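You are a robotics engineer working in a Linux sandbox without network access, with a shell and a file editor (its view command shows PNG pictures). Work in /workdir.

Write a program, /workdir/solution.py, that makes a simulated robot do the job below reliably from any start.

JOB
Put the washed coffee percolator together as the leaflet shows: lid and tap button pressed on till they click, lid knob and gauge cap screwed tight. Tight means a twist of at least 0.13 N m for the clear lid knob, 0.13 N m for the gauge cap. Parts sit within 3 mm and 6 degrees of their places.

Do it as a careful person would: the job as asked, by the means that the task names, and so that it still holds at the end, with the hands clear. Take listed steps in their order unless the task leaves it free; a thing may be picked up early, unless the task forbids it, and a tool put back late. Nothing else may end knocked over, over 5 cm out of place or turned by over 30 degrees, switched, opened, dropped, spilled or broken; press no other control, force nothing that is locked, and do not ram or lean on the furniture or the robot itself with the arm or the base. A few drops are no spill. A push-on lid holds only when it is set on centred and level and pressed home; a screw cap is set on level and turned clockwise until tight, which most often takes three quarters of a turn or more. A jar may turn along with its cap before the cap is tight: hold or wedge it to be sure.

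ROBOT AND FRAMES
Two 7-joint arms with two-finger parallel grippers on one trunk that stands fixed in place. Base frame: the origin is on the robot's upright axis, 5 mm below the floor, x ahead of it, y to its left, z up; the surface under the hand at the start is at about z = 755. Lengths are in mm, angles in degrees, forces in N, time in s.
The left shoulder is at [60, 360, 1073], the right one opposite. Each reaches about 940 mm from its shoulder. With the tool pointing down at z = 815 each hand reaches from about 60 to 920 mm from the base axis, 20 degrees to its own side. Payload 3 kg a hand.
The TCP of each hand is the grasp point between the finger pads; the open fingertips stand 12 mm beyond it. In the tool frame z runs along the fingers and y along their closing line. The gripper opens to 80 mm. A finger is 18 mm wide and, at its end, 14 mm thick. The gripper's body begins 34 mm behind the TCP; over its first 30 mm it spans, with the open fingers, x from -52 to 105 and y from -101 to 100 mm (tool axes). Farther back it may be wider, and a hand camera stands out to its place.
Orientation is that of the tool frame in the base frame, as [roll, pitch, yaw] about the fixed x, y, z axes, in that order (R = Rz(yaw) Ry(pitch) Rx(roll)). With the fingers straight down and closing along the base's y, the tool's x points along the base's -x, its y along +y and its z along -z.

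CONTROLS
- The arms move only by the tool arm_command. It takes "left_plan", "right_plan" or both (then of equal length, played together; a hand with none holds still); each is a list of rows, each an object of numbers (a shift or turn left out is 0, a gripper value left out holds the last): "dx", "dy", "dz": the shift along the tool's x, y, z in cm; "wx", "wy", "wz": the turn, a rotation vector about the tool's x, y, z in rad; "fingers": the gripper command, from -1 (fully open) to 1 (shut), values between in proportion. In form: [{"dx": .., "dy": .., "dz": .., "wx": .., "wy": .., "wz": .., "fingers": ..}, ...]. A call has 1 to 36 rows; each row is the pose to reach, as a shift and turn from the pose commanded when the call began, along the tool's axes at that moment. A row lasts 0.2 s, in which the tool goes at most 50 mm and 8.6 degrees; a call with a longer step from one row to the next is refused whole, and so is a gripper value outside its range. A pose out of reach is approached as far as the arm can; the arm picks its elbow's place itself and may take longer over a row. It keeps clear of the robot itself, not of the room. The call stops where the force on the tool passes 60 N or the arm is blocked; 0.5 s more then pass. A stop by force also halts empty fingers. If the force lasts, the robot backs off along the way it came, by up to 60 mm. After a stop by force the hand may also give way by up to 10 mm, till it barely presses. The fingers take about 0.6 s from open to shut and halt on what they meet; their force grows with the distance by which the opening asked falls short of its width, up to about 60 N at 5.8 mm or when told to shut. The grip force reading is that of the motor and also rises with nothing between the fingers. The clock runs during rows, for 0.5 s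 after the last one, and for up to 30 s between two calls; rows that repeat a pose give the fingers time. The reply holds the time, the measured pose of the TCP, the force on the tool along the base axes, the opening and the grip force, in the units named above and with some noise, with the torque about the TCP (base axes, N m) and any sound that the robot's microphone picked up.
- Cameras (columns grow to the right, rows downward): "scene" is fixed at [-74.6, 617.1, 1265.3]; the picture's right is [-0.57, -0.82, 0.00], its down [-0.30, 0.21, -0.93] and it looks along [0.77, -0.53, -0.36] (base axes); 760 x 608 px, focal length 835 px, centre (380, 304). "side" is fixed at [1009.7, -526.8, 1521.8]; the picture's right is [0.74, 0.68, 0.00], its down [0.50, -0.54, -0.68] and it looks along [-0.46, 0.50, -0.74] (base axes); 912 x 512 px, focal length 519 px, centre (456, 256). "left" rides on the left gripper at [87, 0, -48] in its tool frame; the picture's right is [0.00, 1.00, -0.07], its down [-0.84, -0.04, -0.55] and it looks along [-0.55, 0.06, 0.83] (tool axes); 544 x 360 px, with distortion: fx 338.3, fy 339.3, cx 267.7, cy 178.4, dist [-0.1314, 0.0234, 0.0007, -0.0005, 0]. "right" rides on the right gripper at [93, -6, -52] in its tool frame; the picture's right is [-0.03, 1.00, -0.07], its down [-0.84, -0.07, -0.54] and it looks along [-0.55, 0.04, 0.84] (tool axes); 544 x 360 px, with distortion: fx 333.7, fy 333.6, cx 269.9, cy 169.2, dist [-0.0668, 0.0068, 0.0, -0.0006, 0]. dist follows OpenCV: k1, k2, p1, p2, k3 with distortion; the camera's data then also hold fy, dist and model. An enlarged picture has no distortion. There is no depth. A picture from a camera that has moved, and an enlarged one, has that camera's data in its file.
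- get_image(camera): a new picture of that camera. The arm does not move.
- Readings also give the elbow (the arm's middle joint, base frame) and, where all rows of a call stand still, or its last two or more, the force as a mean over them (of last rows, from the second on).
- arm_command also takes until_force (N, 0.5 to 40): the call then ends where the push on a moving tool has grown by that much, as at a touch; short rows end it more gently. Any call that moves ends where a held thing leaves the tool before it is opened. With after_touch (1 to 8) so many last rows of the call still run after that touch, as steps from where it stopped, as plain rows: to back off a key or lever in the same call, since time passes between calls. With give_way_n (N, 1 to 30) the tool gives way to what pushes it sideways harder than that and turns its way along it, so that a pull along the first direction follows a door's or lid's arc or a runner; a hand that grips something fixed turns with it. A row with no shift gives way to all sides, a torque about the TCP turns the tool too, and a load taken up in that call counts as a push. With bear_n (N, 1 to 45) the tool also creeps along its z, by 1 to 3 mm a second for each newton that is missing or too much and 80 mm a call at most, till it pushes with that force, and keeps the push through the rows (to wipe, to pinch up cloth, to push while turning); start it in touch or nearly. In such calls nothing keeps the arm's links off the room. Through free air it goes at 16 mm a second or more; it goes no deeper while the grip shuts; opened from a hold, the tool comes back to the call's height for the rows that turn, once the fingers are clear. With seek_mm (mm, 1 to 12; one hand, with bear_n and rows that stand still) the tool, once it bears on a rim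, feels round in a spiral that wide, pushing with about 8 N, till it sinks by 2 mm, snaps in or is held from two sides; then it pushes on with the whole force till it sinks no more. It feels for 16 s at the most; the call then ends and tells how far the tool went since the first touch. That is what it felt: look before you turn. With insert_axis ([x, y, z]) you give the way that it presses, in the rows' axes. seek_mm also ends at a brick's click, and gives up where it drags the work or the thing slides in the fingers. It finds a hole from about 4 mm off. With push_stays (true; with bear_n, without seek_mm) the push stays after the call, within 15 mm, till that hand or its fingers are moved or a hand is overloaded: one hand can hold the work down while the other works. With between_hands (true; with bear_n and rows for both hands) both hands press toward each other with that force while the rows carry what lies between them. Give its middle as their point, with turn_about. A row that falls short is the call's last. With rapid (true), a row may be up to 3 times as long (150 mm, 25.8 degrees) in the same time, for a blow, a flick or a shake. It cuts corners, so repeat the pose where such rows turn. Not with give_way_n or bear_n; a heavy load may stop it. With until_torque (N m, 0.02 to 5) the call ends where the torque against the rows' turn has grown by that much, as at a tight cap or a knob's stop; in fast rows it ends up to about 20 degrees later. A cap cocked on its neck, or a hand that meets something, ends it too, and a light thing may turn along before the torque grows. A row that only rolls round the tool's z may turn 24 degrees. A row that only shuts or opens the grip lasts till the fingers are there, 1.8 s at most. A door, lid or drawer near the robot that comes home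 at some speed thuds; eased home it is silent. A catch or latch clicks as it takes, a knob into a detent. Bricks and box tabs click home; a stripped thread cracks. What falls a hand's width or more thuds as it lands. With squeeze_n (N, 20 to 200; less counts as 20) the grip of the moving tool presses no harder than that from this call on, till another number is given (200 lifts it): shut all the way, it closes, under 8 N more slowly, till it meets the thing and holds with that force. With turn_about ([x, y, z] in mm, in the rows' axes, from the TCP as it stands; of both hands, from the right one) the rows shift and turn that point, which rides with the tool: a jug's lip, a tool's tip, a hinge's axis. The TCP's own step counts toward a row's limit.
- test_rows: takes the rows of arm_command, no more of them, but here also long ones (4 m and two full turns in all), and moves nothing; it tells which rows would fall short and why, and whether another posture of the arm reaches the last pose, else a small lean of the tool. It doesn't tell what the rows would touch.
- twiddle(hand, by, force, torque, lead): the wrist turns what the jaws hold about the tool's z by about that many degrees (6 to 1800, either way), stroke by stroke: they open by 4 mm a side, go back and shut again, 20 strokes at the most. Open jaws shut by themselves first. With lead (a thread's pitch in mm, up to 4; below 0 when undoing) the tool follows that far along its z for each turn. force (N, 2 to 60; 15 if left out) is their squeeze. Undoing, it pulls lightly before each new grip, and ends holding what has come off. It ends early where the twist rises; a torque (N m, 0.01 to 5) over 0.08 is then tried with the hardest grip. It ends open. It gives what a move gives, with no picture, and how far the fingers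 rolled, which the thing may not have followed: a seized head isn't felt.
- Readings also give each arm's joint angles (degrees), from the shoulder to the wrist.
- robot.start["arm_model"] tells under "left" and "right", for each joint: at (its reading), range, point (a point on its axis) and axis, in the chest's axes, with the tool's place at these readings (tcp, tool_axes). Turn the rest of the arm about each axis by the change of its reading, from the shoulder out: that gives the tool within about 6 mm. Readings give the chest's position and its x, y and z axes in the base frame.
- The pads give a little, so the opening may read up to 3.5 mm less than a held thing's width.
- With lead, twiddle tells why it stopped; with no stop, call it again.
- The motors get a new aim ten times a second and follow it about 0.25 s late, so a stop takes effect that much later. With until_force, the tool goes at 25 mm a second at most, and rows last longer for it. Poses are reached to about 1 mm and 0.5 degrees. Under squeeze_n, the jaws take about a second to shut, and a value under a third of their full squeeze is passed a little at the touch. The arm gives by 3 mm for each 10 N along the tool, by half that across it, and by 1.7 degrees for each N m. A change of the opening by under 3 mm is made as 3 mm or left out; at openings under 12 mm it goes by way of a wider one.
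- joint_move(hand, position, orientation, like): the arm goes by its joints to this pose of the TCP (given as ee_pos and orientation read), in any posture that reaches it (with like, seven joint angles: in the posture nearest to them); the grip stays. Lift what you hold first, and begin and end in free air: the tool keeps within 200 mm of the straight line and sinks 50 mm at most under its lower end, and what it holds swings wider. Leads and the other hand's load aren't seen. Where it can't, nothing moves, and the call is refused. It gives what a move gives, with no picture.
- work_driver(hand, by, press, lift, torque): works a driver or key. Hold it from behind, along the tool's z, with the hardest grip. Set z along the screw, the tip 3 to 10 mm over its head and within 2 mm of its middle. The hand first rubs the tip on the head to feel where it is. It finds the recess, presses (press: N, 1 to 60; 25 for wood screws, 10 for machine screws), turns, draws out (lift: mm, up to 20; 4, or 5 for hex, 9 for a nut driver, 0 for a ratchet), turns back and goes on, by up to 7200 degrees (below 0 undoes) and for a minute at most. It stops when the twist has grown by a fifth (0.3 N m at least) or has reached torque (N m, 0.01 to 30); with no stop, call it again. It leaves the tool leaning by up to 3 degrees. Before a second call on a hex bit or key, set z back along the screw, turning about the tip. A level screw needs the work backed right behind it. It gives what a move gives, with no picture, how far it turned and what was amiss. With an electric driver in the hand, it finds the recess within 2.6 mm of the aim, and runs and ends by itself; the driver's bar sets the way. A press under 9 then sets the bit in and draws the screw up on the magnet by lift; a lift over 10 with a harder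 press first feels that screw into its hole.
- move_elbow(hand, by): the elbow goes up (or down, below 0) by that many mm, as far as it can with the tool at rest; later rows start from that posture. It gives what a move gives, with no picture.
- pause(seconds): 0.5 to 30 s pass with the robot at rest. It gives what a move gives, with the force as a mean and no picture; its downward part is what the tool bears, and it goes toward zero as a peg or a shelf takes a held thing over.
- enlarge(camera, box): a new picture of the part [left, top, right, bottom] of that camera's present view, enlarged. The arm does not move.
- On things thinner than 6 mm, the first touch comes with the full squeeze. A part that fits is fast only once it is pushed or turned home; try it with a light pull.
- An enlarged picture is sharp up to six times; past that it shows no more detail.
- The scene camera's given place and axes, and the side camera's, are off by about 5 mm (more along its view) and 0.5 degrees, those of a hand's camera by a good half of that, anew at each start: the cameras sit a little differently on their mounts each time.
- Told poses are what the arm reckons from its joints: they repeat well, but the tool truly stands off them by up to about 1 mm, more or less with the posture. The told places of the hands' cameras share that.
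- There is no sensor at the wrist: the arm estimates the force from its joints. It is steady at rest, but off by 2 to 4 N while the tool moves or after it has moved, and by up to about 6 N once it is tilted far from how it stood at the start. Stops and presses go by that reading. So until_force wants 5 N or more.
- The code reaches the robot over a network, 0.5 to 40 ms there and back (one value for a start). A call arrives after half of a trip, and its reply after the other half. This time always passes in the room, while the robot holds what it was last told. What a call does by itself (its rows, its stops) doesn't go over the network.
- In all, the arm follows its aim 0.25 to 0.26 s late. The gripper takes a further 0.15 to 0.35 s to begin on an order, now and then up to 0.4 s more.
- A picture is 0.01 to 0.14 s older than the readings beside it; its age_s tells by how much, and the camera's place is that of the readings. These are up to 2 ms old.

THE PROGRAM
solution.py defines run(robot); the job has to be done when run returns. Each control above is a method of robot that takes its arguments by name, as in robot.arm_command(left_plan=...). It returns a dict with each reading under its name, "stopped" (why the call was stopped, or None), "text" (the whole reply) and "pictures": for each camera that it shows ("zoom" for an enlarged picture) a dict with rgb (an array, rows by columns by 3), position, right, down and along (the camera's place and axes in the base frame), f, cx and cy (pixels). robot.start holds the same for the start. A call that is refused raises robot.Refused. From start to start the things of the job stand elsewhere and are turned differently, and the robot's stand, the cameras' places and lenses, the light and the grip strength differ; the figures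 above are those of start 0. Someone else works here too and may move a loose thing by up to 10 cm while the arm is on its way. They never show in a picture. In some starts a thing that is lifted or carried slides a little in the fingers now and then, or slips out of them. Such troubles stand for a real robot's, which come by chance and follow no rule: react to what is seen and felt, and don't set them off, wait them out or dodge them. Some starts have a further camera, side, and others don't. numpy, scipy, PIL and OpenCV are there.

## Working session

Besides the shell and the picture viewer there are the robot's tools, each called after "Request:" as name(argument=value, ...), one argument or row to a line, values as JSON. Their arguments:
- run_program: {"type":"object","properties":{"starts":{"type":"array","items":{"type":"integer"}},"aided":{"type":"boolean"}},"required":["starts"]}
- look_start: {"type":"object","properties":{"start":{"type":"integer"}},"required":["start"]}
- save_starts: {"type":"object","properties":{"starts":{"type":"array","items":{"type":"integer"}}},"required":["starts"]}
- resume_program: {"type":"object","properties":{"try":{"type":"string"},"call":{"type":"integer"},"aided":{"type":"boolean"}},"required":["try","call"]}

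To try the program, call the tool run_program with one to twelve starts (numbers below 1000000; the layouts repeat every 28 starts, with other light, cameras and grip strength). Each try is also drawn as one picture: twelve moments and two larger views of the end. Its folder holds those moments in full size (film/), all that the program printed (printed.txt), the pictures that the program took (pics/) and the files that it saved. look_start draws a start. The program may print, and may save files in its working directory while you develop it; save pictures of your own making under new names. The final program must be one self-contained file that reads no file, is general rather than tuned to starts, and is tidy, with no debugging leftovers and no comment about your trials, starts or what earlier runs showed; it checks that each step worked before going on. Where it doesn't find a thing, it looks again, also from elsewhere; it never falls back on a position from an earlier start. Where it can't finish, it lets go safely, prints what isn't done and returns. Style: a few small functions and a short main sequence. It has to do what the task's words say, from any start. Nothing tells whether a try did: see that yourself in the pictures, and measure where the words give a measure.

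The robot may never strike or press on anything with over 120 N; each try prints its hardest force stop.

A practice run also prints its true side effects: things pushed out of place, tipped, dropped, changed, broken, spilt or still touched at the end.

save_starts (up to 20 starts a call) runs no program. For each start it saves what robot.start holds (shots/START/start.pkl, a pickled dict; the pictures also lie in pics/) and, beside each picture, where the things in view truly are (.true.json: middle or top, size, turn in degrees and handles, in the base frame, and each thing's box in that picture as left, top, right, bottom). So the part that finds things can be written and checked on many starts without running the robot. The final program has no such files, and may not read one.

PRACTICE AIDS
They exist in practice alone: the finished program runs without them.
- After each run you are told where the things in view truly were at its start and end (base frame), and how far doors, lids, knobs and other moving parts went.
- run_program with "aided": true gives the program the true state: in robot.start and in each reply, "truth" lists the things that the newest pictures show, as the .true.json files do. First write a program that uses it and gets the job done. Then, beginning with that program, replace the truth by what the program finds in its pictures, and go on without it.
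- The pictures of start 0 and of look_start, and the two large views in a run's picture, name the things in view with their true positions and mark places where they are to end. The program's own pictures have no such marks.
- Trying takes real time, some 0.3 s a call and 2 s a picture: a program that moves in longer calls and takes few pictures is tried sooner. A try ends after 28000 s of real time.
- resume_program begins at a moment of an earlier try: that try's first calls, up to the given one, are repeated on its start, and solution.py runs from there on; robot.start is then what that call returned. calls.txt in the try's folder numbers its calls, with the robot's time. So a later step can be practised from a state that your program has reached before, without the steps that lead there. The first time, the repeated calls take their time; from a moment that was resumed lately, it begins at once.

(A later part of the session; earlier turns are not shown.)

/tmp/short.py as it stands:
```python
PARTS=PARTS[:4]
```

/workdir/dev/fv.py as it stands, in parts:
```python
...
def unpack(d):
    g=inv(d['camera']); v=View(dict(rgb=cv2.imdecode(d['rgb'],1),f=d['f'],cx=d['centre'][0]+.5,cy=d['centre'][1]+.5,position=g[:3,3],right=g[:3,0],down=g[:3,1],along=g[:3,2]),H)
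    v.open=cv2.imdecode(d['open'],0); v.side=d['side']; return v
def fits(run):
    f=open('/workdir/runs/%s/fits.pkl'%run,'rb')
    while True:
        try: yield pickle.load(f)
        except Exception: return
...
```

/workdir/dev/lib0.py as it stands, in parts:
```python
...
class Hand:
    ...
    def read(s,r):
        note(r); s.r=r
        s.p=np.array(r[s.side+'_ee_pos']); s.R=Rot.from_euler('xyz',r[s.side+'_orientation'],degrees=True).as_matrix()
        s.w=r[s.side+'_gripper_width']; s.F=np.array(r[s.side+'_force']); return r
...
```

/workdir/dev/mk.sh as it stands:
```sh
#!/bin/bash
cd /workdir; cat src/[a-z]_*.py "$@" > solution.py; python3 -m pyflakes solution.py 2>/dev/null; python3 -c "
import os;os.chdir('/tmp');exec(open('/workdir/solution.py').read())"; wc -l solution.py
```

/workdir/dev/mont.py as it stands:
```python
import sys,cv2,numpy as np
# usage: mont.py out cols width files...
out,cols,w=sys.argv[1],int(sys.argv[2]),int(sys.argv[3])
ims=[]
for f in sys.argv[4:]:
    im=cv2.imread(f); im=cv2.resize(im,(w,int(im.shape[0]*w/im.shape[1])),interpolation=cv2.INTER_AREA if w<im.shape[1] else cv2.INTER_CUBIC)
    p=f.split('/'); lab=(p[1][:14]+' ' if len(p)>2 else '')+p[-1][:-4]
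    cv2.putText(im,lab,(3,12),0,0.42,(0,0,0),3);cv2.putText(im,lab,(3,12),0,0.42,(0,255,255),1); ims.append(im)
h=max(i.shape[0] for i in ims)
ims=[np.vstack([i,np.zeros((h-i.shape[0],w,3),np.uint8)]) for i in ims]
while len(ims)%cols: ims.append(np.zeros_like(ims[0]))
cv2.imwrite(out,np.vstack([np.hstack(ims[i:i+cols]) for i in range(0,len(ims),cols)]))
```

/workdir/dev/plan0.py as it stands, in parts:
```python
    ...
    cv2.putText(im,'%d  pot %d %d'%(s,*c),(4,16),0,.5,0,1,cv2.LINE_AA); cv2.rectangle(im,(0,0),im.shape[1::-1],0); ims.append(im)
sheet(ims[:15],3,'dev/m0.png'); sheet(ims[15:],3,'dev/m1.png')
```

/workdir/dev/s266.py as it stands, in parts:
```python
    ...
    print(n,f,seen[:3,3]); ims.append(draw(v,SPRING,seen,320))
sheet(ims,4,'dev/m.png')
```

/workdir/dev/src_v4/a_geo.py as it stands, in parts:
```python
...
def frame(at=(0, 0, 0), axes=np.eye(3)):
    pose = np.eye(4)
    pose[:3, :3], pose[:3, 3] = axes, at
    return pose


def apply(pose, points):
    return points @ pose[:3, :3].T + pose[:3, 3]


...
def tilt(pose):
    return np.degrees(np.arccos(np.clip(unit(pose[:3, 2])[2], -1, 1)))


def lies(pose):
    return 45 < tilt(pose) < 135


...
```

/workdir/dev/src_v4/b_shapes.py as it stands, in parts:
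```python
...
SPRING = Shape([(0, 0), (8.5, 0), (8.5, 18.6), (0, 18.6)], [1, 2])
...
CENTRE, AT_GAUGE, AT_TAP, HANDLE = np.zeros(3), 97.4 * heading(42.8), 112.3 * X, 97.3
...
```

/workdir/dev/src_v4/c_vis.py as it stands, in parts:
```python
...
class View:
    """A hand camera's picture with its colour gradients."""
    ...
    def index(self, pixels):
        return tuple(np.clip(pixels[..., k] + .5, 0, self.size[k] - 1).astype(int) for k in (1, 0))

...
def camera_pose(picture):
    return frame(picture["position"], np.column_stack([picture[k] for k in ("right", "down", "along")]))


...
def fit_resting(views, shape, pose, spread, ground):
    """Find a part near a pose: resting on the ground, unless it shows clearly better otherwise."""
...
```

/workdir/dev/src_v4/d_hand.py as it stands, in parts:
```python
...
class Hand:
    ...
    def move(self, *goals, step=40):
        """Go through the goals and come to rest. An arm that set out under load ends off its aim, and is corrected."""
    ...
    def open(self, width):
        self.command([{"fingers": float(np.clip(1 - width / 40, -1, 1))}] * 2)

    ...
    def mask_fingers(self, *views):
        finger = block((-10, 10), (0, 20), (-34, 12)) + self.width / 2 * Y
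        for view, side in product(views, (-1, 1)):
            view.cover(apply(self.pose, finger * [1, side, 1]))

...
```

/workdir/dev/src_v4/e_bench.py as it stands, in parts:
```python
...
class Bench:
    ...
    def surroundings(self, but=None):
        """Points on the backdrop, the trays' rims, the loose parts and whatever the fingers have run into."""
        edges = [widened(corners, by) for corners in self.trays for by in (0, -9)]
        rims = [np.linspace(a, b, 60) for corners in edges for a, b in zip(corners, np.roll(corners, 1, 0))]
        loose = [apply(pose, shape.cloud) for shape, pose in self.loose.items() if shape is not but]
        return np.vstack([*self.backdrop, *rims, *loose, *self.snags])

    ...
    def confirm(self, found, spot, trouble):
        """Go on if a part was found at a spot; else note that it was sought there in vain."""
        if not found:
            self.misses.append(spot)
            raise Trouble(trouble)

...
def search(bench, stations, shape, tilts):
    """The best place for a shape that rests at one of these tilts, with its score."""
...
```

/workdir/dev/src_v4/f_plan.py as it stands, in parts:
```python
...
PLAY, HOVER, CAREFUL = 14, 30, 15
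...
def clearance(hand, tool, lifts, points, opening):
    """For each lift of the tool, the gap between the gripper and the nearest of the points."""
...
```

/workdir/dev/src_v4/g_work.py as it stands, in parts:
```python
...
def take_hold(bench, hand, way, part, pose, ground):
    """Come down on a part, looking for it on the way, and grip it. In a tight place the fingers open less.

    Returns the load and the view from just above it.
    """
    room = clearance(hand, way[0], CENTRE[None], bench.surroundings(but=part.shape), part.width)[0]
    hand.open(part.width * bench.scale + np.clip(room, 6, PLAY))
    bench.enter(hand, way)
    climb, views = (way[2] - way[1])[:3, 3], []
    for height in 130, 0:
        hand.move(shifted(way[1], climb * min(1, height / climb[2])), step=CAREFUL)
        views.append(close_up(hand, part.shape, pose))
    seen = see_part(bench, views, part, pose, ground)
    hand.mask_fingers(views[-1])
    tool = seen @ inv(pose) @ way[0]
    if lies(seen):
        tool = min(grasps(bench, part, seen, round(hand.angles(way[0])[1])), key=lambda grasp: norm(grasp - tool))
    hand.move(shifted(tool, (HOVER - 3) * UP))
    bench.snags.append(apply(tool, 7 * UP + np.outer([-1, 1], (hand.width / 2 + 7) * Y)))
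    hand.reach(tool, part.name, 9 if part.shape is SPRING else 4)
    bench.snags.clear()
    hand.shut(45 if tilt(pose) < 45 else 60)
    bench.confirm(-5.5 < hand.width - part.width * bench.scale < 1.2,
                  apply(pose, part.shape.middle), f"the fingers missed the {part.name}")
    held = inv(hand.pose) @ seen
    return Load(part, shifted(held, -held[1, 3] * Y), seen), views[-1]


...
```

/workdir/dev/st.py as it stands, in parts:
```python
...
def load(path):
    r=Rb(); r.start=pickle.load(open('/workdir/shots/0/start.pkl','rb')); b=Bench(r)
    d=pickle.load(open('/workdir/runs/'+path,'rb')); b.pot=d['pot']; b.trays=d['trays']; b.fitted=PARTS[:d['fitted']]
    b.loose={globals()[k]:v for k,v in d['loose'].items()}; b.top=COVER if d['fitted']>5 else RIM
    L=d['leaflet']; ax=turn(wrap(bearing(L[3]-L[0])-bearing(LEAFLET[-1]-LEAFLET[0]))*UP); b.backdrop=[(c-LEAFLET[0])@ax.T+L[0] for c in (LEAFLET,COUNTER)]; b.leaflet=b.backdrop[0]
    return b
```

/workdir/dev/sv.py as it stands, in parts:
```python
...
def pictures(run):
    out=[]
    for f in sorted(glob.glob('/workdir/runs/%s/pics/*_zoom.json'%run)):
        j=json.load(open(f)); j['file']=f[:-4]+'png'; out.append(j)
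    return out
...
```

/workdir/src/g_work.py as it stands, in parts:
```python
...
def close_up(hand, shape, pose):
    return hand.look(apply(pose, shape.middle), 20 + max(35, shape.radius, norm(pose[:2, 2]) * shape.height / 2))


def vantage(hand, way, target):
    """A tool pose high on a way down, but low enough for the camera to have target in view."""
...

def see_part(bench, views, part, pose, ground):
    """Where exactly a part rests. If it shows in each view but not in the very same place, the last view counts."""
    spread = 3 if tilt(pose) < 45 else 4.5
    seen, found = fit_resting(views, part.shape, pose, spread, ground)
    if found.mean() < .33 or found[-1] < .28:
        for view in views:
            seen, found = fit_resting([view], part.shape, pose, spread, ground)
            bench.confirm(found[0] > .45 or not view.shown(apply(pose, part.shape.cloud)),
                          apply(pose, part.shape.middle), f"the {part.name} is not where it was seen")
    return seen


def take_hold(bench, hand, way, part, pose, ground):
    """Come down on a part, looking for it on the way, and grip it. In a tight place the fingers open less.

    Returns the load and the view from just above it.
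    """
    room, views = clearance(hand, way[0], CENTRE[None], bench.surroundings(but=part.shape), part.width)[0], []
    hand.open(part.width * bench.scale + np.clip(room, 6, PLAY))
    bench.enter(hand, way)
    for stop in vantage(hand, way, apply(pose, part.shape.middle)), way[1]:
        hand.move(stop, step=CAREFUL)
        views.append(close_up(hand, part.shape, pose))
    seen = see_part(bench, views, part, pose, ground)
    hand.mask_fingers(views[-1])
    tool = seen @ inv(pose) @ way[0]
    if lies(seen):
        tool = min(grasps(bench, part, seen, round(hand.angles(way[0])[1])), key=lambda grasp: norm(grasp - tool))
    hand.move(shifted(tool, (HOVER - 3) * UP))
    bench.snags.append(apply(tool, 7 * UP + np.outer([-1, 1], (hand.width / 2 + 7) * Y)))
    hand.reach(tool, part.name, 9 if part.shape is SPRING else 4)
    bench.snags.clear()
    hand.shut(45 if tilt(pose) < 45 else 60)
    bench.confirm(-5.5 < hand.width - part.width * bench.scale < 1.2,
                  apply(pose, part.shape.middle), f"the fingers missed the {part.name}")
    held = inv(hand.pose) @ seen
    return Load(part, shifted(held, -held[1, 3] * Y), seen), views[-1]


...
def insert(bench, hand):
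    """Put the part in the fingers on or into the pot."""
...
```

Request:
run_program(
  starts=[274,275,276,277,278,279,280,281,282,283],
)

```text
start 274: the program ran to its end; ended at 1172 s after 731 calls; force stops 0; side effects: none; picture: runs/080_start274/film.png
truly, at the start (base frame, mm): coffee percolator middle [686.0, -19.0, 850.0], turned -93.0 degrees; pump stem middle [662.0, -175.0, 832.0], turned -9.0 degrees; basket spring middle [555.0, -323.0, 762.0], turned -26.0 degrees; brass collar middle [618.0, -221.0, 757.0], turned 79.0 degrees; coffee basket middle [676.0, -287.0, 774.0], turned -97.0 degrees; spreader plate middle [787.0, -243.0, 761.0], turned -158.0 degrees; gauge tube middle [687.0, 175.0, 817.0], turned 146.0 degrees; percolator lid middle [814.0, 270.0, 768.0], turned -116.0 degrees; clear lid knob middle [705.0, 292.0, 766.0], turned 124.0 degrees; gauge cap middle [632.0, 213.0, 765.0], turned -32.0 degrees; tap button middle [636.0, 307.0, 763.0], turned 110.0 degrees; green parts tray middle [694.0, -263.0, 755.0], turned -98.0 degrees; green parts tray middle [760.0, 245.0, 759.0], turned -86.0 degrees
truly, at the end (base frame, mm): coffee percolator middle [682.0, -20.0, 850.0], turned -93.0 degrees; pump stem middle [708.0, -20.0, 871.0], turned -75.0 degrees; basket spring middle [709.0, -19.0, 870.0], turned 2.0 degrees; brass collar middle [708.0, -20.0, 884.0], turned 152.0 degrees; coffee basket middle [708.0, -21.0, 910.0], turned -85.0 degrees; spreader plate middle [707.0, -21.0, 940.0], turned -177.0 degrees; gauge tube middle [633.0, -82.0, 872.0], turned 97.0 degrees; percolator lid middle [707.0, -21.0, 962.0], turned -124.0 degrees; clear lid knob middle [707.0, -21.0, 985.0], turned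 -146.0 degrees; gauge cap middle [633.0, -83.0, 929.0], turned 158.0 degrees; tap button middle [596.0, -15.0, 831.0], turned -155.0 degrees
truly, parts that move: mash mill crank turns from 0 (shut) to 360 (open) degrees: -0 at the start, -0 to -0 on the way, -0 at the end
Trouble: stopped in row 5 (right hand): the held thing left the tool; the commanded pose is now the measured one
The percolator is put together.

start 275: the program ran to its end; ended at 873 s after 445 calls; force stops 0; side effects: none; picture: runs/080_start275/film.png
truly, at the start (base frame, mm): coffee percolator middle [589.0, 154.0, 859.0], turned -88.0 degrees; pump stem middle [694.0, -201.0, 840.0], turned 84.0 degrees; basket spring middle [743.0, -42.0, 771.0], turned -18.0 degrees; brass collar middle [591.0, -99.0, 766.0], turned 81.0 degrees; coffee basket middle [671.0, -96.0, 782.0], turned 62.0 degrees; spreader plate middle [543.0, -169.0, 770.0], turned -113.0 degrees; gauge tube middle [649.0, 491.0, 826.0], turned 145.0 degrees; percolator lid middle [527.0, 389.0, 777.0], turned -64.0 degrees; clear lid knob middle [623.0, 362.0, 776.0], turned -39.0 degrees; gauge cap middle [677.0, 464.0, 775.0], turned 139.0 degrees; tap button middle [712.0, 375.0, 772.0], turned 9.0 degrees; green parts tray middle [586.0, 416.0, 768.0], turned 98.0 degrees; green parts tray middle [656.0, -131.0, 763.0], turned 92.0 degrees; coffee percolator leaflet middle [859.0, 186.0, 1043.0], turned -84.0 degrees
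truly, at the end (base frame, mm): coffee percolator middle [685.0, 74.0, 859.0], turned -87.0 degrees; pump stem middle [710.0, 75.0, 879.0], turned 74.0 degrees; basket spring middle [743.0, -42.0, 771.0], turned -18.0 degrees; brass collar middle [591.0, -99.0, 766.0], turned 81.0 degrees; coffee basket middle [671.0, -96.0, 782.0], turned 62.0 degrees; spreader plate middle [543.0, -169.0, 770.0], turned -113.0 degrees; gauge tube middle [644.0, 350.0, 826.0], turned 131.0 degrees; percolator lid middle [527.0, 389.0, 777.0], turned -64.0 degrees; clear lid knob middle [680.0, 413.0, 776.0], turned -53.0 degrees; gauge cap middle [677.0, 464.0, 775.0], turned 139.0 degrees; tap button middle [712.0, 375.0, 772.0], turned 9.0 degrees; coffee percolator leaflet middle [866.0, 184.0, 1043.0], turned -82.0 degrees; green parts tray middle [656.0, -131.0, 763.0], turned 92.0 degrees
truly, parts that move: mash mill crank turns from 0 (shut) to 360 (open) degrees: -0 at the start, -0 to -0 on the way, -0 at the end; cheese grater crank turns from 0 (shut) to 360 (open) degrees: -0 at the start, -0 to -0 on the way, -0 at the end
Trouble: the basket spring is not where it was seen
Trouble: the basket spring is not where it was seen
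Trouble: the basket spring is not where it was seen
Trouble: the basket spring is not where it was seen
Trouble: the fingers missed the basket spring
Trouble: the basket spring is not where it was seen
Trouble: the basket spring is not where it was seen
Trouble: the basket spring is not where it was seen
Not done: basket spring, brass collar, coffee basket, spreader plate, lid, lid knob, gauge tube, gauge cap, tap button

start 276: the program ran to its end; ended at 1212 s after 718 calls; force stops 0; side effects: none; picture: runs/080_start276/film.png
truly, at the start (base frame, mm): coffee percolator middle [661.0, -27.0, 849.0], turned 178.0 degrees; pump stem middle [703.0, 278.0, 830.0], turned -41.0 degrees; basket spring middle [705.0, 131.0, 759.0], turned -95.0 degrees; brass collar middle [879.0, 169.0, 755.0], turned 75.0 degrees; coffee basket middle [780.0, 186.0, 771.0], turned -46.0 degrees; spreader plate middle [872.0, 288.0, 758.0], turned -89.0 degrees; gauge tube middle [678.0, -325.0, 816.0], turned -171.0 degrees; percolator lid middle [776.0, -283.0, 766.0], turned -55.0 degrees; clear lid knob middle [660.0, -227.0, 764.0], turned -53.0 degrees; gauge cap middle [583.0, -314.0, 763.0], turned 105.0 degrees; tap button middle [597.0, -230.0, 761.0], turned 43.0 degrees; green parts tray middle [719.0, -278.0, 757.0], turned -95.0 degrees; green parts tray middle [796.0, 223.0, 752.0], turned -94.0 degrees
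truly, at the end (base frame, mm): coffee percolator middle [680.0, -59.0, 849.0], turned -95.0 degrees; pump stem middle [705.0, -61.0, 870.0], turned -47.0 degrees; basket spring middle [705.0, -60.0, 869.0], turned -39.0 degrees; brass collar middle [705.0, -61.0, 884.0], turned 10.0 degrees; coffee basket middle [706.0, -61.0, 910.0], turned -36.0 degrees; spreader plate middle [705.0, -61.0, 940.0], turned -169.0 degrees; gauge tube middle [628.0, -122.0, 871.0], turned -147.0 degrees; percolator lid middle [705.0, -61.0, 963.0], turned -78.0 degrees; clear lid knob middle [705.0, -61.0, 986.0], turned -141.0 degrees; gauge cap middle [628.0, -121.0, 930.0], turned -84.0 degrees; tap button middle [593.0, -52.0, 830.0], turned -54.0 degrees
truly, parts that move: mash mill crank turns from 0 (shut) to 360 (open) degrees: -0 at the start, -0 to -0 on the way, -0 at the end; cheese grater crank turns from 0 (shut) to 360 (open) degrees: -0 at the start, -0 to -0 on the way, -0 at the end
Trouble: something is in the way of the pot's rim
The percolator is put together.

start 277: the program ran to its end; ended at 1223 s after 708 calls; force stops 0; side effects: none; picture: runs/080_start277/film.png
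truly, at the start (base frame, mm): coffee percolator middle [661.0, 6.0, 848.0], turned -99.0 degrees; pump stem middle [598.0, 308.0, 829.0], turned 175.0 degrees; basket spring middle [536.0, 159.0, 760.0], turned 51.0 degrees; brass collar middle [797.0, 170.0, 755.0], turned 170.0 degrees; coffee basket middle [626.0, 207.0, 771.0], turned -144.0 degrees; spreader plate middle [727.0, 298.0, 759.0], turned 126.0 degrees; gauge tube middle [666.0, -335.0, 815.0], turned 165.0 degrees; percolator lid middle [772.0, -262.0, 767.0], turned -31.0 degrees; clear lid knob middle [638.0, -194.0, 765.0], turned 96.0 degrees; gauge cap middle [588.0, -329.0, 764.0], turned -32.0 degrees; tap button middle [571.0, -248.0, 761.0], turned 122.0 degrees; green parts tray middle [650.0, 261.0, 752.0], turned -91.0 degrees; coffee percolator leaflet middle [912.0, 20.0, 1032.0], turned -89.0 degrees; green parts tray middle [703.0, -285.0, 758.0], turned -92.0 degrees
truly, at the end (base frame, mm): coffee percolator middle [661.0, 2.0, 848.0], turned -86.0 degrees; pump stem middle [685.0, 4.0, 868.0], turned 131.0 degrees; basket spring middle [685.0, 5.0, 867.0], turned 55.0 degrees; brass collar middle [685.0, 3.0, 882.0], turned 113.0 degrees; coffee basket middle [684.0, 4.0, 907.0], turned -156.0 degrees; spreader plate middle [685.0, 3.0, 937.0], turned 85.0 degrees; gauge tube middle [620.0, -66.0, 869.0], turned -163.0 degrees; percolator lid middle [686.0, 4.0, 959.0], turned 31.0 degrees; clear lid knob middle [686.0, 4.0, 982.0], turned 176.0 degrees; gauge cap middle [620.0, -66.0, 927.0], turned 36.0 degrees; tap button middle [576.0, -4.0, 829.0], turned -51.0 degrees; coffee percolator leaflet middle [912.0, 20.0, 1032.0], turned -89.0 degrees
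truly, parts that move: mash mill crank turns from 0 (shut) to 360 (open) degrees: -0 at the start, -0 to -0 on the way, -0 at the end; cheese grater crank turns from 0 (shut) to 360 (open) degrees: -0 at the start, -0 to -0 on the way, -0 at the end
Trouble: something is in the way of the brass collar
The percolator is put together.

start 278: the program ran to its end; ended at 1027 s after 630 calls; force stops 0; side effects: none; picture: runs/080_start278/film.png
truly, at the start (base frame, mm): coffee percolator middle [656.0, 19.0, 848.0], turned -104.0 degrees; pump stem middle [560.0, -305.0, 828.0], turned -82.0 degrees; basket spring middle [538.0, 82.0, 751.0], turned 72.0 degrees; brass collar middle [566.0, -179.0, 750.0], turned -26.0 degrees; coffee basket middle [649.0, -170.0, 767.0], turned -85.0 degrees; spreader plate middle [688.0, -289.0, 754.0], turned -27.0 degrees; gauge tube middle [739.0, 319.0, 813.0], turned 56.0 degrees; percolator lid middle [620.0, 242.0, 763.0], turned -65.0 degrees; clear lid knob middle [732.0, 204.0, 761.0], turned 31.0 degrees; gauge cap middle [804.0, 330.0, 760.0], turned -21.0 degrees; tap button middle [796.0, 235.0, 757.0], turned -119.0 degrees; green parts tray middle [680.0, 270.0, 753.0], turned 93.0 degrees; green parts tray middle [704.0, -239.0, 747.0], turned 93.0 degrees; coffee percolator leaflet middle [933.0, 20.0, 1027.0], turned -87.0 degrees
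truly, at the end (base frame, mm): coffee percolator middle [654.0, 6.0, 848.0], turned -82.0 degrees; pump stem middle [679.0, 10.0, 869.0], turned -73.0 degrees; basket spring middle [679.0, 10.0, 868.0], turned 37.0 degrees; brass collar middle [679.0, 11.0, 883.0], turned 41.0 degrees; coffee basket middle [679.0, 11.0, 910.0], turned -91.0 degrees; spreader plate middle [679.0, 11.0, 941.0], turned -5.0 degrees; gauge tube middle [616.0, -68.0, 870.0], turned 15.0 degrees; percolator lid middle [679.0, 10.0, 964.0], turned -88.0 degrees; clear lid knob middle [679.0, 10.0, 988.0], turned 119.0 degrees; gauge cap middle [616.0, -68.0, 930.0], turned -158.0 degrees; tap button middle [565.0, -7.0, 828.0], turned -128.0 degrees
truly, parts that move: mash mill crank turns from 0 (shut) to 360 (open) degrees: -0 at the start, -0 to -0 on the way, -0 at the end
The percolator is put together.

start 279: the program ran to its end; ended at 1060 s after 669 calls; force stops 0; side effects: none; picture: runs/080_start279/film.png
truly, at the start (base frame, mm): coffee percolator middle [730.0, -12.0, 855.0], turned -107.0 degrees; pump stem middle [771.0, 339.0, 836.0], turned -175.0 degrees; basket spring middle [666.0, 180.0, 766.0], turned -4.0 degrees; brass collar middle [612.0, 296.0, 761.0], turned -152.0 degrees; coffee basket middle [759.0, 220.0, 777.0], turned 154.0 degrees; spreader plate middle [915.0, 304.0, 765.0], turned -110.0 degrees; gauge tube middle [734.0, -308.0, 822.0], turned -120.0 degrees; percolator lid middle [838.0, -243.0, 773.0], turned 48.0 degrees; clear lid knob middle [692.0, -188.0, 771.0], turned -94.0 degrees; gauge cap middle [671.0, -293.0, 770.0], turned -6.0 degrees; tap button middle [639.0, -223.0, 767.0], turned -35.0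 degrees; green parts tray middle [780.0, -253.0, 763.0], turned -77.0 degrees
truly, at the end (base frame, mm): coffee percolator middle [724.0, -21.0, 855.0], turned -86.0 degrees; pump stem middle [749.0, -20.0, 875.0], turned -170.0 degrees; basket spring middle [749.0, -19.0, 874.0], turned -27.0 degrees; brass collar middle [749.0, -19.0, 889.0], turned -180.0 degrees; coffee basket middle [749.0, -20.0, 914.0], turned 174.0 degrees; spreader plate middle [749.0, -21.0, 944.0], turned 178.0 degrees; gauge tube middle [682.0, -90.0, 876.0], turned -102.0 degrees; percolator lid middle [748.0, -20.0, 967.0], turned 94.0 degrees; clear lid knob middle [748.0, -20.0, 990.0], turned 76.0 degrees; gauge cap middle [682.0, -90.0, 934.0], turned 18.0 degrees; tap button middle [637.0, -28.0, 836.0], turned 148.0 degrees
truly, parts that move: mash mill crank turns from 0 (shut) to 360 (open) degrees: -0 at the start, -0 to -0 on the way, -0 at the end
The percolator is put together.

start 280: the program ran to its end; ended at 1095 s after 680 calls; force stops 0; side effects: none; picture: runs/080_start280/film.png
truly, at the start (base frame, mm): coffee percolator middle [643.0, 19.0, 856.0], turned -103.0 degrees; pump stem middle [598.0, 340.0, 838.0], turned 171.0 degrees; basket spring middle [502.0, 253.0, 770.0], turned 120.0 degrees; brass collar middle [724.0, 253.0, 765.0], turned -82.0 degrees; coffee basket middle [626.0, 245.0, 781.0], turned -14.0 degrees; spreader plate middle [755.0, 350.0, 769.0], turned -16.0 degrees; gauge tube middle [666.0, -297.0, 823.0], turned 17.0 degrees; percolator lid middle [775.0, -223.0, 776.0], turned -179.0 degrees; clear lid knob middle [641.0, -216.0, 774.0], turned -79.0 degrees; gauge cap middle [596.0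, -239.0, 773.0], turned -122.0 degrees; tap button middle [632.0, -287.0, 771.0], turned 14.0 degrees; coffee percolator leaflet middle [883.0, 41.0, 1042.0], turned -84.0 degrees; green parts tray middle [634.0, 311.0, 763.0], turned -87.0 degrees; green parts tray middle [718.0, -239.0, 767.0], turned -73.0 degrees
truly, at the end (base frame, mm): coffee percolator middle [640.0, 9.0, 856.0], turned -83.0 degrees; pump stem middle [664.0, 12.0, 876.0], turned 131.0 degrees; basket spring middle [664.0, 11.0, 875.0], turned 177.0 degrees; brass collar middle [664.0, 12.0, 888.0], turned -166.0 degrees; coffee basket middle [664.0, 11.0, 914.0], turned -22.0 degrees; spreader plate middle [664.0, 11.0, 943.0], turned -69.0 degrees; gauge tube middle [603.0, -59.0, 877.0], turned 50.0 degrees; percolator lid middle [664.0, 12.0, 964.0], turned -114.0 degrees; clear lid knob middle [664.0, 12.0, 987.0], turned 2.0 degrees; gauge cap middle [603.0, -59.0, 933.0], turned 53.0 degrees; tap button middle [556.0, -1.0, 837.0], turned -84.0 degrees
truly, parts that move: mash mill crank turns from 0 (shut) to 360 (open) degrees: -0 at the start, -0 to -0 on the way, -0 at the end; cheese grater crank turns from 0 (shut) to 360 (open) degrees: -0 at the start, -0 to -0 on the way, -0 at the end
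The percolator is put together.

start 281: the program ran to its end; ended at 1044 s after 634 calls; force stops 0; side effects: none; picture: runs/080_start281/film.png
truly, at the start (base frame, mm): coffee percolator middle [633.0, 146.0, 844.0], turned -77.0 degrees; pump stem middle [616.0, 360.0, 826.0], turned 7.0 degrees; basket spring middle [650.0, 322.0, 756.0], turned 98.0 degrees; brass collar middle [503.0, 476.0, 751.0], turned -65.0 degrees; coffee basket middle [482.0, 340.0, 767.0], turned -114.0 degrees; spreader plate middle [678.0, 477.0, 757.0], turned -145.0 degrees; gauge tube middle [570.0, -155.0, 811.0], turned 62.0 degrees; percolator lid middle [725.0, -54.0, 762.0], turned 123.0 degrees; clear lid knob middle [591.0, -30.0, 760.0], turned 149.0 degrees; gauge cap middle [538.0, -139.0, 759.0], turned -157.0 degrees; tap button middle [535.0, -56.0, 757.0], turned -53.0 degrees; green parts tray middle [557.0, 413.0, 748.0], turned -83.0 degrees; green parts tray middle [648.0, -83.0, 753.0], turned -85.0 degrees; coffee percolator leaflet middle [834.0, 197.0, 1028.0], turned -83.0 degrees
truly, at the end (base frame, mm): coffee percolator middle [635.0, 151.0, 844.0], turned -85.0 degrees; pump stem middle [659.0, 153.0, 865.0], turned -15.0 degrees; basket spring middle [660.0, 154.0, 864.0], turned 43.0 degrees; brass collar middle [660.0, 154.0, 878.0], turned -74.0 degrees; coffee basket middle [659.0, 154.0, 904.0], turned -81.0 degrees; spreader plate middle [659.0, 153.0, 934.0], turned 149.0 degrees; gauge tube middle [594.0, 81.0, 866.0], turned 83.0 degrees; percolator lid middle [660.0, 153.0, 956.0], turned 23.0 degrees; clear lid knob middle [660.0, 153.0, 979.0], turned 111.0 degrees; gauge cap middle [595.0, 82.0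, 924.0], turned -1.0 degrees; tap button middle [549.0, 143.0, 825.0], turned 149.0 degrees; coffee percolator leaflet middle [835.0, 196.0, 1028.0], turned -83.0 degrees
truly, parts that move: mash mill crank turns from 0 (shut) to 360 (open) degrees: -0 at the start, -0 to -0 on the way, -0 at the end; cheese grater crank turns from 0 (shut) to 360 (open) degrees: -0 at the start, -0 to -0 on the way, -0 at the end
The percolator is put together.

start 282: the program ran to its end; ended at 1006 s after 629 calls; force stops 0; side effects: none; picture: runs/080_start282/film.png
truly, at the start (base frame, mm): coffee percolator middle [730.0, 100.0, 863.0], turned -80.0 degrees; pump stem middle [585.0, 321.0, 843.0], turned 30.0 degrees; basket spring middle [640.0, 284.0, 771.0], turned 126.0 degrees; brass collar middle [753.0, 427.0, 766.0], turned -133.0 degrees; coffee basket middle [719.0, 346.0, 783.0], turned 41.0 degrees; spreader plate middle [834.0, 467.0, 770.0], turned 127.0 degrees; gauge tube middle [744.0, -236.0, 829.0], turned -154.0 degrees; percolator lid middle [854.0, -114.0, 778.0], turned 167.0 degrees; clear lid knob middle [705.0, -127.0, 776.0], turned -15.0 degrees; gauge cap middle [673.0, -243.0, 775.0], turned -174.0 degrees; tap button middle [640.0, -163.0, 773.0], turned -131.0 degrees
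truly, at the end (base frame, mm): coffee percolator middle [731.0, 101.0, 863.0], turned -86.0 degrees; pump stem middle [757.0, 102.0, 884.0], turned 49.0 degrees; basket spring middle [758.0, 102.0, 883.0], turned 140.0 degrees; brass collar middle [757.0, 102.0, 898.0], turned -114.0 degrees; coffee basket middle [757.0, 101.0, 925.0], turned 15.0 degrees; spreader plate middle [757.0, 102.0, 956.0], turned 56.0 degrees; gauge tube middle [688.0, 30.0, 885.0], turned -150.0 degrees; percolator lid middle [757.0, 103.0, 979.0], turned -160.0 degrees; clear lid knob middle [757.0, 103.0, 1003.0], turned -118.0 degrees; gauge cap middle [688.0, 30.0, 945.0], turned 66.0 degrees; tap button middle [642.0, 95.0, 843.0], turned 39.0 degrees
The percolator is put together.

start 283: the program ran to its end; ended at 729 s after 445 calls; force stops 0; side effects: none; picture: runs/080_start283/film.png
truly, at the start (base frame, mm): coffee percolator middle [705.0, -68.0, 854.0], turned -88.0 degrees; pump stem middle [637.0, 228.0, 836.0], turned -32.0 degrees; basket spring middle [791.0, 66.0, 765.0], turned 166.0 degrees; brass collar middle [585.0, 247.0, 760.0], turned 151.0 degrees; coffee basket middle [727.0, 123.0, 776.0], turned 75.0 degrees; spreader plate middle [814.0, 247.0, 766.0], turned 143.0 degrees; gauge tube middle [603.0, -378.0, 821.0], turned 97.0 degrees; percolator lid middle [749.0, -278.0, 771.0], turned 32.0 degrees; clear lid knob middle [622.0, -220.0, 769.0], turned -65.0 degrees; gauge cap middle [561.0, -351.0, 768.0], turned -94.0 degrees; tap button middle [576.0, -248.0, 766.0], turned -47.0 degrees; green parts tray middle [733.0, 179.0, 757.0], turned -97.0 degrees; coffee percolator leaflet middle [953.0, -97.0, 1036.0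], turned -97.0 degrees; green parts tray middle [691.0, -309.0, 762.0], turned -91.0 degrees
truly, at the end (base frame, mm): coffee percolator middle [705.0, -68.0, 854.0], turned -88.0 degrees; pump stem middle [731.0, -67.0, 875.0], turned -12.0 degrees; basket spring middle [731.0, -67.0, 874.0], turned -148.0 degrees; brass collar middle [731.0, -68.0, 888.0], turned -88.0 degrees; coffee basket middle [731.0, -67.0, 915.0], turned 56.0 degrees; spreader plate middle [808.0, 252.0, 766.0], turned 157.0 degrees; gauge tube middle [603.0, -378.0, 821.0], turned 97.0 degrees; percolator lid middle [749.0, -278.0, 771.0], turned 32.0 degrees; clear lid knob middle [622.0, -220.0, 769.0], turned -65.0 degrees; gauge cap middle [561.0, -351.0, 768.0], turned -94.0 degrees; tap button middle [576.0, -248.0, 766.0], turned -47.0 degrees
Trouble: the brass collar is not where it was seen
Trouble: stopped in row 5 (left hand): the held thing left the tool; the commanded pose is now the measured one
Trouble: stopped in row 7 (left hand): the held thing left the tool; the commanded pose is now the measured one
Trouble: the spreader plate is stuck fast in the tray's rim
Trouble: the spreader plate is stuck fast in the tray's rim
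Trouble: the spreader plate is stuck fast in the tray's rim
Not done: spreader plate, lid, lid knob, gauge tube, gauge cap, tap button
```

```bash
cd /workdir && cat > dev/lowpics.py <<'E'
import json,glob,numpy as np,cv2,sys,subprocess
run=sys.argv[1]; P=np.array(eval(sys.argv[2]),float)
fs=sorted(glob.glob('runs/%s/pics/*_zoom.json'%run))
low=[];ims=[]
for f in fs:
    d=json.load(open(f)); im=cv2.imread(f[:-4]+'png'); h,w=im.shape[:2]
    p=np.array(d['position']); R=np.column_stack([d['right'],d['down'],d['along']])
    if p[2]<P[2]+240:
        ray=R@np.array([(w/2-d['cx'])/d['f'],(h/2-d['cy'])/d['f'],1]); t=(P[2]-p[2])/ray[2]
        print(f[-13:],p.round(),(p+t*ray).round()); low.append(f[:-4]+'png')
    q=R.T@(P-p)
    if q[2]<10: continue
    u=d['cx']+d['f']*q[0]/q[2]; v=d['cy']+d['f']*q[1]/q[2]
    if 0<u<w and 0<v<h and int(f[-13:-10])>38:
        r=40*d['f']/q[2]; M=np.array([[r/64,0,u-r],[0,r/64,v-r]])
        c=cv2.warpAffine(im,M,(128,128),flags=cv2.WARP_INVERSE_MAP|cv2.INTER_CUBIC)
        cv2.putText(c,f.split('/')[-1][:3],(2,14),0,.5,(0,255,255),1); ims.append(c)
subprocess.run(['python3','dev/mont.py','dev/m.png','4','320',*low[:16]])
ims=ims[:40]
while len(ims)%10: ims.append(ims[0]*0)
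cv2.imwrite('dev/m0.png',np.vstack([np.hstack(ims[i:i+10]) for i in range(0,len(ims),10)]))
E
python3 dev/lowpics.py 080_start275 743,-42,771
```

```text
092_zoom.json [ 641. -278.  976.] [ 718. -171.  771.]
127_zoom.json [624. -88. 973.] [743. -49. 771.]
129_zoom.json [656. -88. 844.] [724. -56. 771.]
173_zoom.json [ 402. -145.  886.] [ 432. -149.  771.]
214_zoom.json [624. -88. 974.] [743. -50. 771.]
216_zoom.json [656. -89. 844.] [723. -56. 771.]
274_zoom.json [545. 409. 985.] [620. 356. 771.]
276_zoom.json [546. 409. 855.] [598. 373. 771.]
292_zoom.json [592. 286. 984.] [683. 295. 771.]
294_zoom.json [593. 286. 854.] [657. 294. 771.]
335_zoom.json [573. 536. 963.] [676. 464. 771.]
354_zoom.json [539. 521. 989.] [622. 487. 771.]
356_zoom.json [539. 520. 860.] [603. 495. 771.]
400_zoom.json [462. 210. 978.] [538. 169. 771.]
402_zoom.json [463. 211. 850.] [516. 183. 771.]
442_zoom.json [393. 106. 897.] [400. 101. 771.]
482_zoom.json [356. 349. 885.] [377. 327. 771.]
```

View /workdir/dev/m.png

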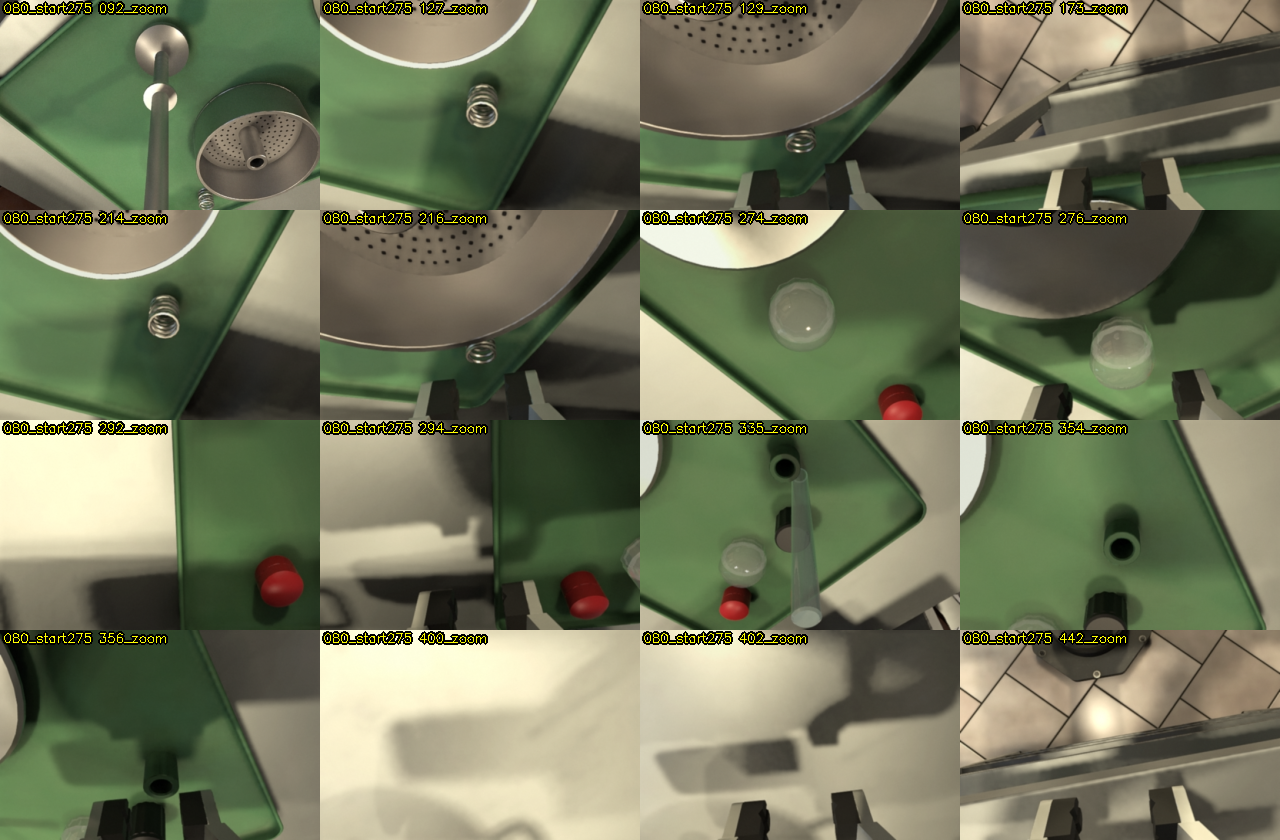

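View /workdir/dev/m0.png

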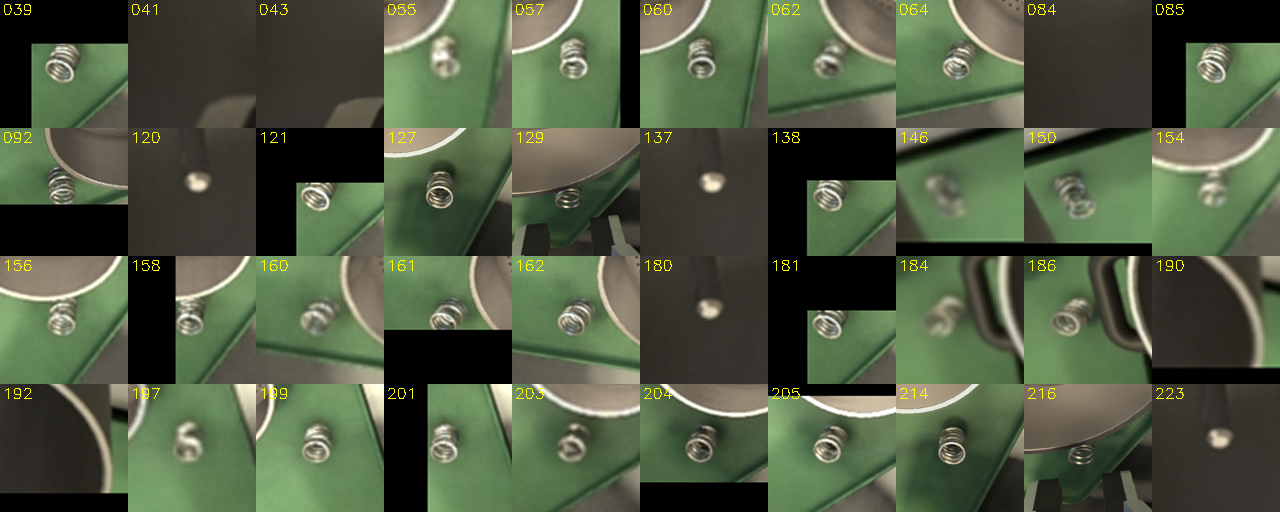

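```bash
cd /workdir && python3 - <<'E'
s=open('src/g_work.py').read()
a=s.index('def see_part('); b=s.index('def take_hold(')
s=s[:a]+'''def see_part(bench, hand, way, part, pose, ground):
    """Come down to just above a part. Returns where exactly it rests, and the view from there.

    If it does not show alike from high up and from low down, it is hidden in one view or has just been moved.
    """
    def look(stop):
        hand.move(stop, step=CAREFUL)
        return close_up(hand, part.shape, pose)

    def locate(*views):
        return fit_resting(views, part.shape, pose, 3 if tilt(pose) < 45 else 4.5, ground)

    middle = apply(pose, part.shape.middle)
    above = vantage(hand, way, middle)
    high, low = look(above), look(way[1])
    seen, found = locate(high, low)
    if found.mean() < .33 or found[1] < .28:
        seen, found = locate(low)
        if found[0] < .5:
            seen, found = locate(look(above))
            bench.confirm(found[0] > .5, middle, f"the {part.name} is not where it was seen")
            hand.move(way[1], step=CAREFUL)
    hand.mask_fingers(low)
    return seen, low


'''+s[b:]
open('src/g_work.py','w').write(s)
import sys; sys.path.insert(0,'dev'); from sub import sub
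sub('g','''    for stop in vantage(hand, way, apply(pose, part.shape.middle)), way[1]:
        hand.move(stop, step=CAREFUL)
        views.append(close_up(hand, part.shape, pose))
    seen = see_part(bench, views, part, pose, ground)
    hand.mask_fingers(views[-1])
''','''    seen, view = see_part(bench, hand, way, part, pose, ground)
''')
sub('g','''    room, views = clearance(hand, way[0], CENTRE[None], bench.surroundings(but=part.shape), part.width)[0], []
''','''    room = clearance(hand, way[0], CENTRE[None], bench.surroundings(but=part.shape), part.width)[0]
''')
sub('g','seen), views[-1]','seen), view')
E
dev/mk.sh
cat > dev/s275.py <<'E'
import sys,json; sys.path.insert(0,'dev')
from fv import *
import fv
def V(n):
    d=json.load(open('runs/080_start275/pics/%03d_zoom.json'%n)); d['rgb']=cv2.imread('runs/080_start275/pics/%03d_zoom.png'%n)[...,::-1].copy(); return View(d,H)
for ns in ((127,129),(127,),(129,),(214,),(216,)):
    seen,f=fit_resting(tuple(map(V,ns)),SPRING,frame([743,-42,761.5]),3,761.5); print(ns,f,seen[:3,3],'%.1f'%tilt(seen))
for run in sorted(glob.glob('runs/0[4-7]*/fits.pkl')):
    run=run.split('/')[1]; last={}
    for n,who,sn,vs,pose,fr,ab,p,f in fits(run):
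        if who=='see_part' and len(vs)==2 and not lies(pose): last[n]=(sn,vs,pose,f)
    for n,(sn,vs,pose,f) in last.items():
        if f.mean()<.33 or f[-1]<.28:
            r=[fit_resting([unpack(d)],getattr(fv,sn),pose,3,pose[2,3])[1][0] for d in vs]
            m=re.search(r'#%d t\d+ +fit see_part.*(true \[.*?\])'%n,open('runs/%s/log.txt'%run).read())
            print(run,n,sn,f,np.array(r),apply(pose,getattr(fv,sn).middle).round(),m and m[1],flush=True)
E
OMP_NUM_THREADS=1 timeout 150 python3 dev/s275.py
```

```text
1531 solution.py
(127, 129) [0.57 0.35] [745.76 -46.46 757.7 ] 0.4
(127,) [0.69] [747.17 -45.93 754.84] 0.5
(129,) [0.42] [745.12 -46.86 758.12] 2.6
(214,) [0.67] [746.93 -45.8  755.04] 0.6
(216,) [0.33] [742.15 -46.98 760.08] 3.1
055_start216 371 KNOB [0.   0.57] [0.73 0.57] [ 559. -347.  777.] true [559.0, -347.0, 777.0]
058_start227 132 COLLAR [0.75 0.12] [0.75 0.14] [585. 246. 760.] true [665.0, 231.0, 760.0]
058_start239 204 STEM [0.15 0.1 ] [0.15 0.14] [ 492. -179.  836.] true [120.0, 511.0, 14.0]
058_start242 213 SPREADER [0.04 0.34] [0.78 0.34] [903. 211. 757.] true [903.0, 211.0, 758.0]
058_start242 262 SPREADER [0.03 0.28] [0.62 0.43] [901. 212. 757.] true [902.0, 213.0, 758.0]
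061_start191 335 KNOB [0.   0.54] [0.   0.54] [624. 362. 776.] true [623.0, 362.0, 776.0]
061_start230 690 BUTTON [0.05 0.57] [0.   0.58] [647.   1. 838.] true [646.0, 1.0, 837.0]
061_start230 709 BUTTON [0.   0.58] [0.   0.58] [647.   0. 838.] true [646.0, 1.0, 837.0]
071_start174 837 BUTTON [0.13 0.09] [0.14 0.15] [681.  78. 765.] true [686.0, 21.0, 837.0]
073_start174 64 LID [0.7  0.07] [0.7  0.15] [ 828. -161.  775.] true [802.0, -192.0, 775.0]
074_start132 209 BUTTON [0.   0.55] [0.   0.55] [ 492. -153.  846.] true [492.0, -155.0, 846.0]
074_start162 166 BUTTON [0.   0.64] [0.   0.64] [601. -31. 832.] true [601.0, -32.0, 832.0]
```

```bash
cd /workdir && echo 'PARTS=PARTS[:2]' > /tmp/short.py && dev/mk.sh dev/dbg2.py /tmp/short.py
```

```text
1610 solution.py
```

Request:
run_program(
  starts=[275],
  aided=true,
)

```text
start 275: the program ran to its end; ended at 246 s after 147 calls; force stops 0; side effects: none; picture: runs/081_start275/film.png
truly, at the start (base frame, mm): coffee percolator middle [589.0, 154.0, 859.0], turned -88.0 degrees; pump stem middle [694.0, -201.0, 840.0], turned 84.0 degrees; basket spring middle [743.0, -42.0, 771.0], turned -18.0 degrees; brass collar middle [591.0, -99.0, 766.0], turned 81.0 degrees; coffee basket middle [671.0, -96.0, 782.0], turned 62.0 degrees; spreader plate middle [543.0, -169.0, 770.0], turned -113.0 degrees; gauge tube middle [649.0, 491.0, 826.0], turned 145.0 degrees; percolator lid middle [527.0, 389.0, 777.0], turned -64.0 degrees; clear lid knob middle [623.0, 362.0, 776.0], turned -39.0 degrees; gauge cap middle [677.0, 464.0, 775.0], turned 139.0 degrees; tap button middle [712.0, 375.0, 772.0], turned 9.0 degrees; green parts tray middle [586.0, 416.0, 768.0], turned 98.0 degrees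; green parts tray middle [656.0, -131.0, 763.0], turned 92.0 degrees; coffee percolator leaflet middle [859.0, 186.0, 1043.0], turned -84.0 degrees
truly, at the end (base frame, mm): coffee percolator middle [590.0, 160.0, 859.0], turned -85.0 degrees; pump stem middle [614.0, 161.0, 879.0], turned 73.0 degrees; basket spring middle [613.0, 161.0, 878.0], turned -132.0 degrees; brass collar middle [591.0, -99.0, 766.0], turned 81.0 degrees; coffee basket middle [671.0, -96.0, 782.0], turned 62.0 degrees; spreader plate middle [543.0, -169.0, 770.0], turned -113.0 degrees; gauge tube middle [649.0, 491.0, 826.0], turned 145.0 degrees; percolator lid middle [527.0, 389.0, 777.0], turned -64.0 degrees; clear lid knob middle [623.0, 362.0, 776.0], turned -39.0 degrees; gauge cap middle [677.0, 464.0, 775.0], turned 139.0 degrees; tap button middle [712.0, 375.0, 772.0], turned 9.0 degrees
truly, parts that move: mash mill crank turns from 0 (shut) to 360 (open) degrees: -0 at the start, -0 to -0 on the way, -0 at the end; cheese grater crank turns from 0 (shut) to 360 (open) degrees: -0 at the start, -0 to -0 on the way, -0 at the end
The percolator is put together.
t 246.3 calls 147 cpu 55
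```

```bash
cd /workdir && dev/mk.sh; grep "SPRING\|spring\|plan_pick\|TROUBLE\| pot " runs/081_start275/log.txt | cut -c1-190
```

```text
1531 solution.py
#32 t40  pot [612.47 153.15 756.87] S 0.978 face -178.5 true [613.83 154.87] 757.0 -178.0
#58 t60  search SPRING 0.22 [743. -43. 771.] tilt 0 true [743.0, -42.0, 771.0] tilt 0 z[761.0, 780.0] yaw -18.0
#74 t118  pot [614.2  160.62 756.87] S 0.978 face -175.5 true [614.75 162.17] 757.0 -175.0
#74 t118  carried pot 6.5 [0. 0. 0.]
#74 t118   plan_pick right risk 1.07 [ 693.26 -201.98  909.7 ] [60.  8.  0.] up [  0.   0. 224.]
#101 t168 == basket spring 
#104 t171  pot [614.28 160.48 756.87] S 0.978 face -175.5 true [614.75 162.17] 757.0 -175.0
#104 t171   plan_pick left risk 2.15 [742.73 -42.62 777.19] [30.  8.  0.] up [-54.   0. 246.]
#111 t189  fit locate SPRING [0.69 0.24] d [ 0.32  0.29 -2.22] at [743.  -42.3 768.4] tilt 1.8 true [743.0, -42.0, 771.0] tilt 0 z[761.0, 780.0] yaw -18.0
#111 t189  fit locate SPRING [0.68 0.23] d [-0.61 -0.08 -0.2 ] at [742.1 -42.7 770.5] tilt 0.0 true [743.0, -42.0, 771.0] tilt 0 z[761.0, 780.0] yaw -18.0
#111 t189  fit locate SPRING [0.4] d [-0.08 -1.13 -0.  ] at [742.6 -43.8 770.6] tilt 1.5 true [743.0, -42.0, 771.0] tilt 0 z[761.0, 780.0] yaw -18.0
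#111 t189  fit locate SPRING [0.39] d [ 0.06 -0.92 -0.1 ] at [742.8 -43.5 770.6] tilt 0.0 true [743.0, -42.0, 771.0] tilt 0 z[761.0, 780.0] yaw -18.0
#113 t192  fit locate SPRING [0.73] d [ 0.49  0.39 -2.55] at [743.2 -42.2 768.1] tilt 0.8 true [743.0, -42.0, 771.0] tilt 0 z[761.0, 780.0] yaw -18.0
#113 t192  fit locate SPRING [0.69] d [-0.74 -0.11 -0.28] at [742.  -42.7 770.4] tilt 0.0 true [743.0, -42.0, 771.0] tilt 0 z[761.0, 780.0] yaw -18.0
#126 t216  fit see_load SPRING [0.24 0.36] d [ 0.1  -0.11 -0.22] at [614.5 160.1 982.3] tilt 0.3 true [614.0, 159.0, 982.0] tilt 0 z[972.0, 991.0] yaw -133.0
#144 t240  fit shows_at SPRING [0.6] d [-1.09 -1.6  -1.85] at [613.2 158.9 876.1] tilt 0.0 true [613.0, 161.0, 878.0] tilt 0 z[869.0, 888.0] yaw -132.0
```

```bash
cd /workdir && cp solution.py dev/solution_082.py && grep -n "truth\|LOG\|PARTS\[:" solution.py; awk 'length>120' solution.py | wc -l; tail -8 solution.py
```

```text
0

def run(robot):
    bench = Bench(robot)
    if persist(bench, size_up) and all(persist(bench, mount, part) for part in PARTS):
        print("The percolator is put together.")
    else:
        print("Not done:", ", ".join(part.name for part in PARTS[len(bench.fitted):]))
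    let_go(bench)
```

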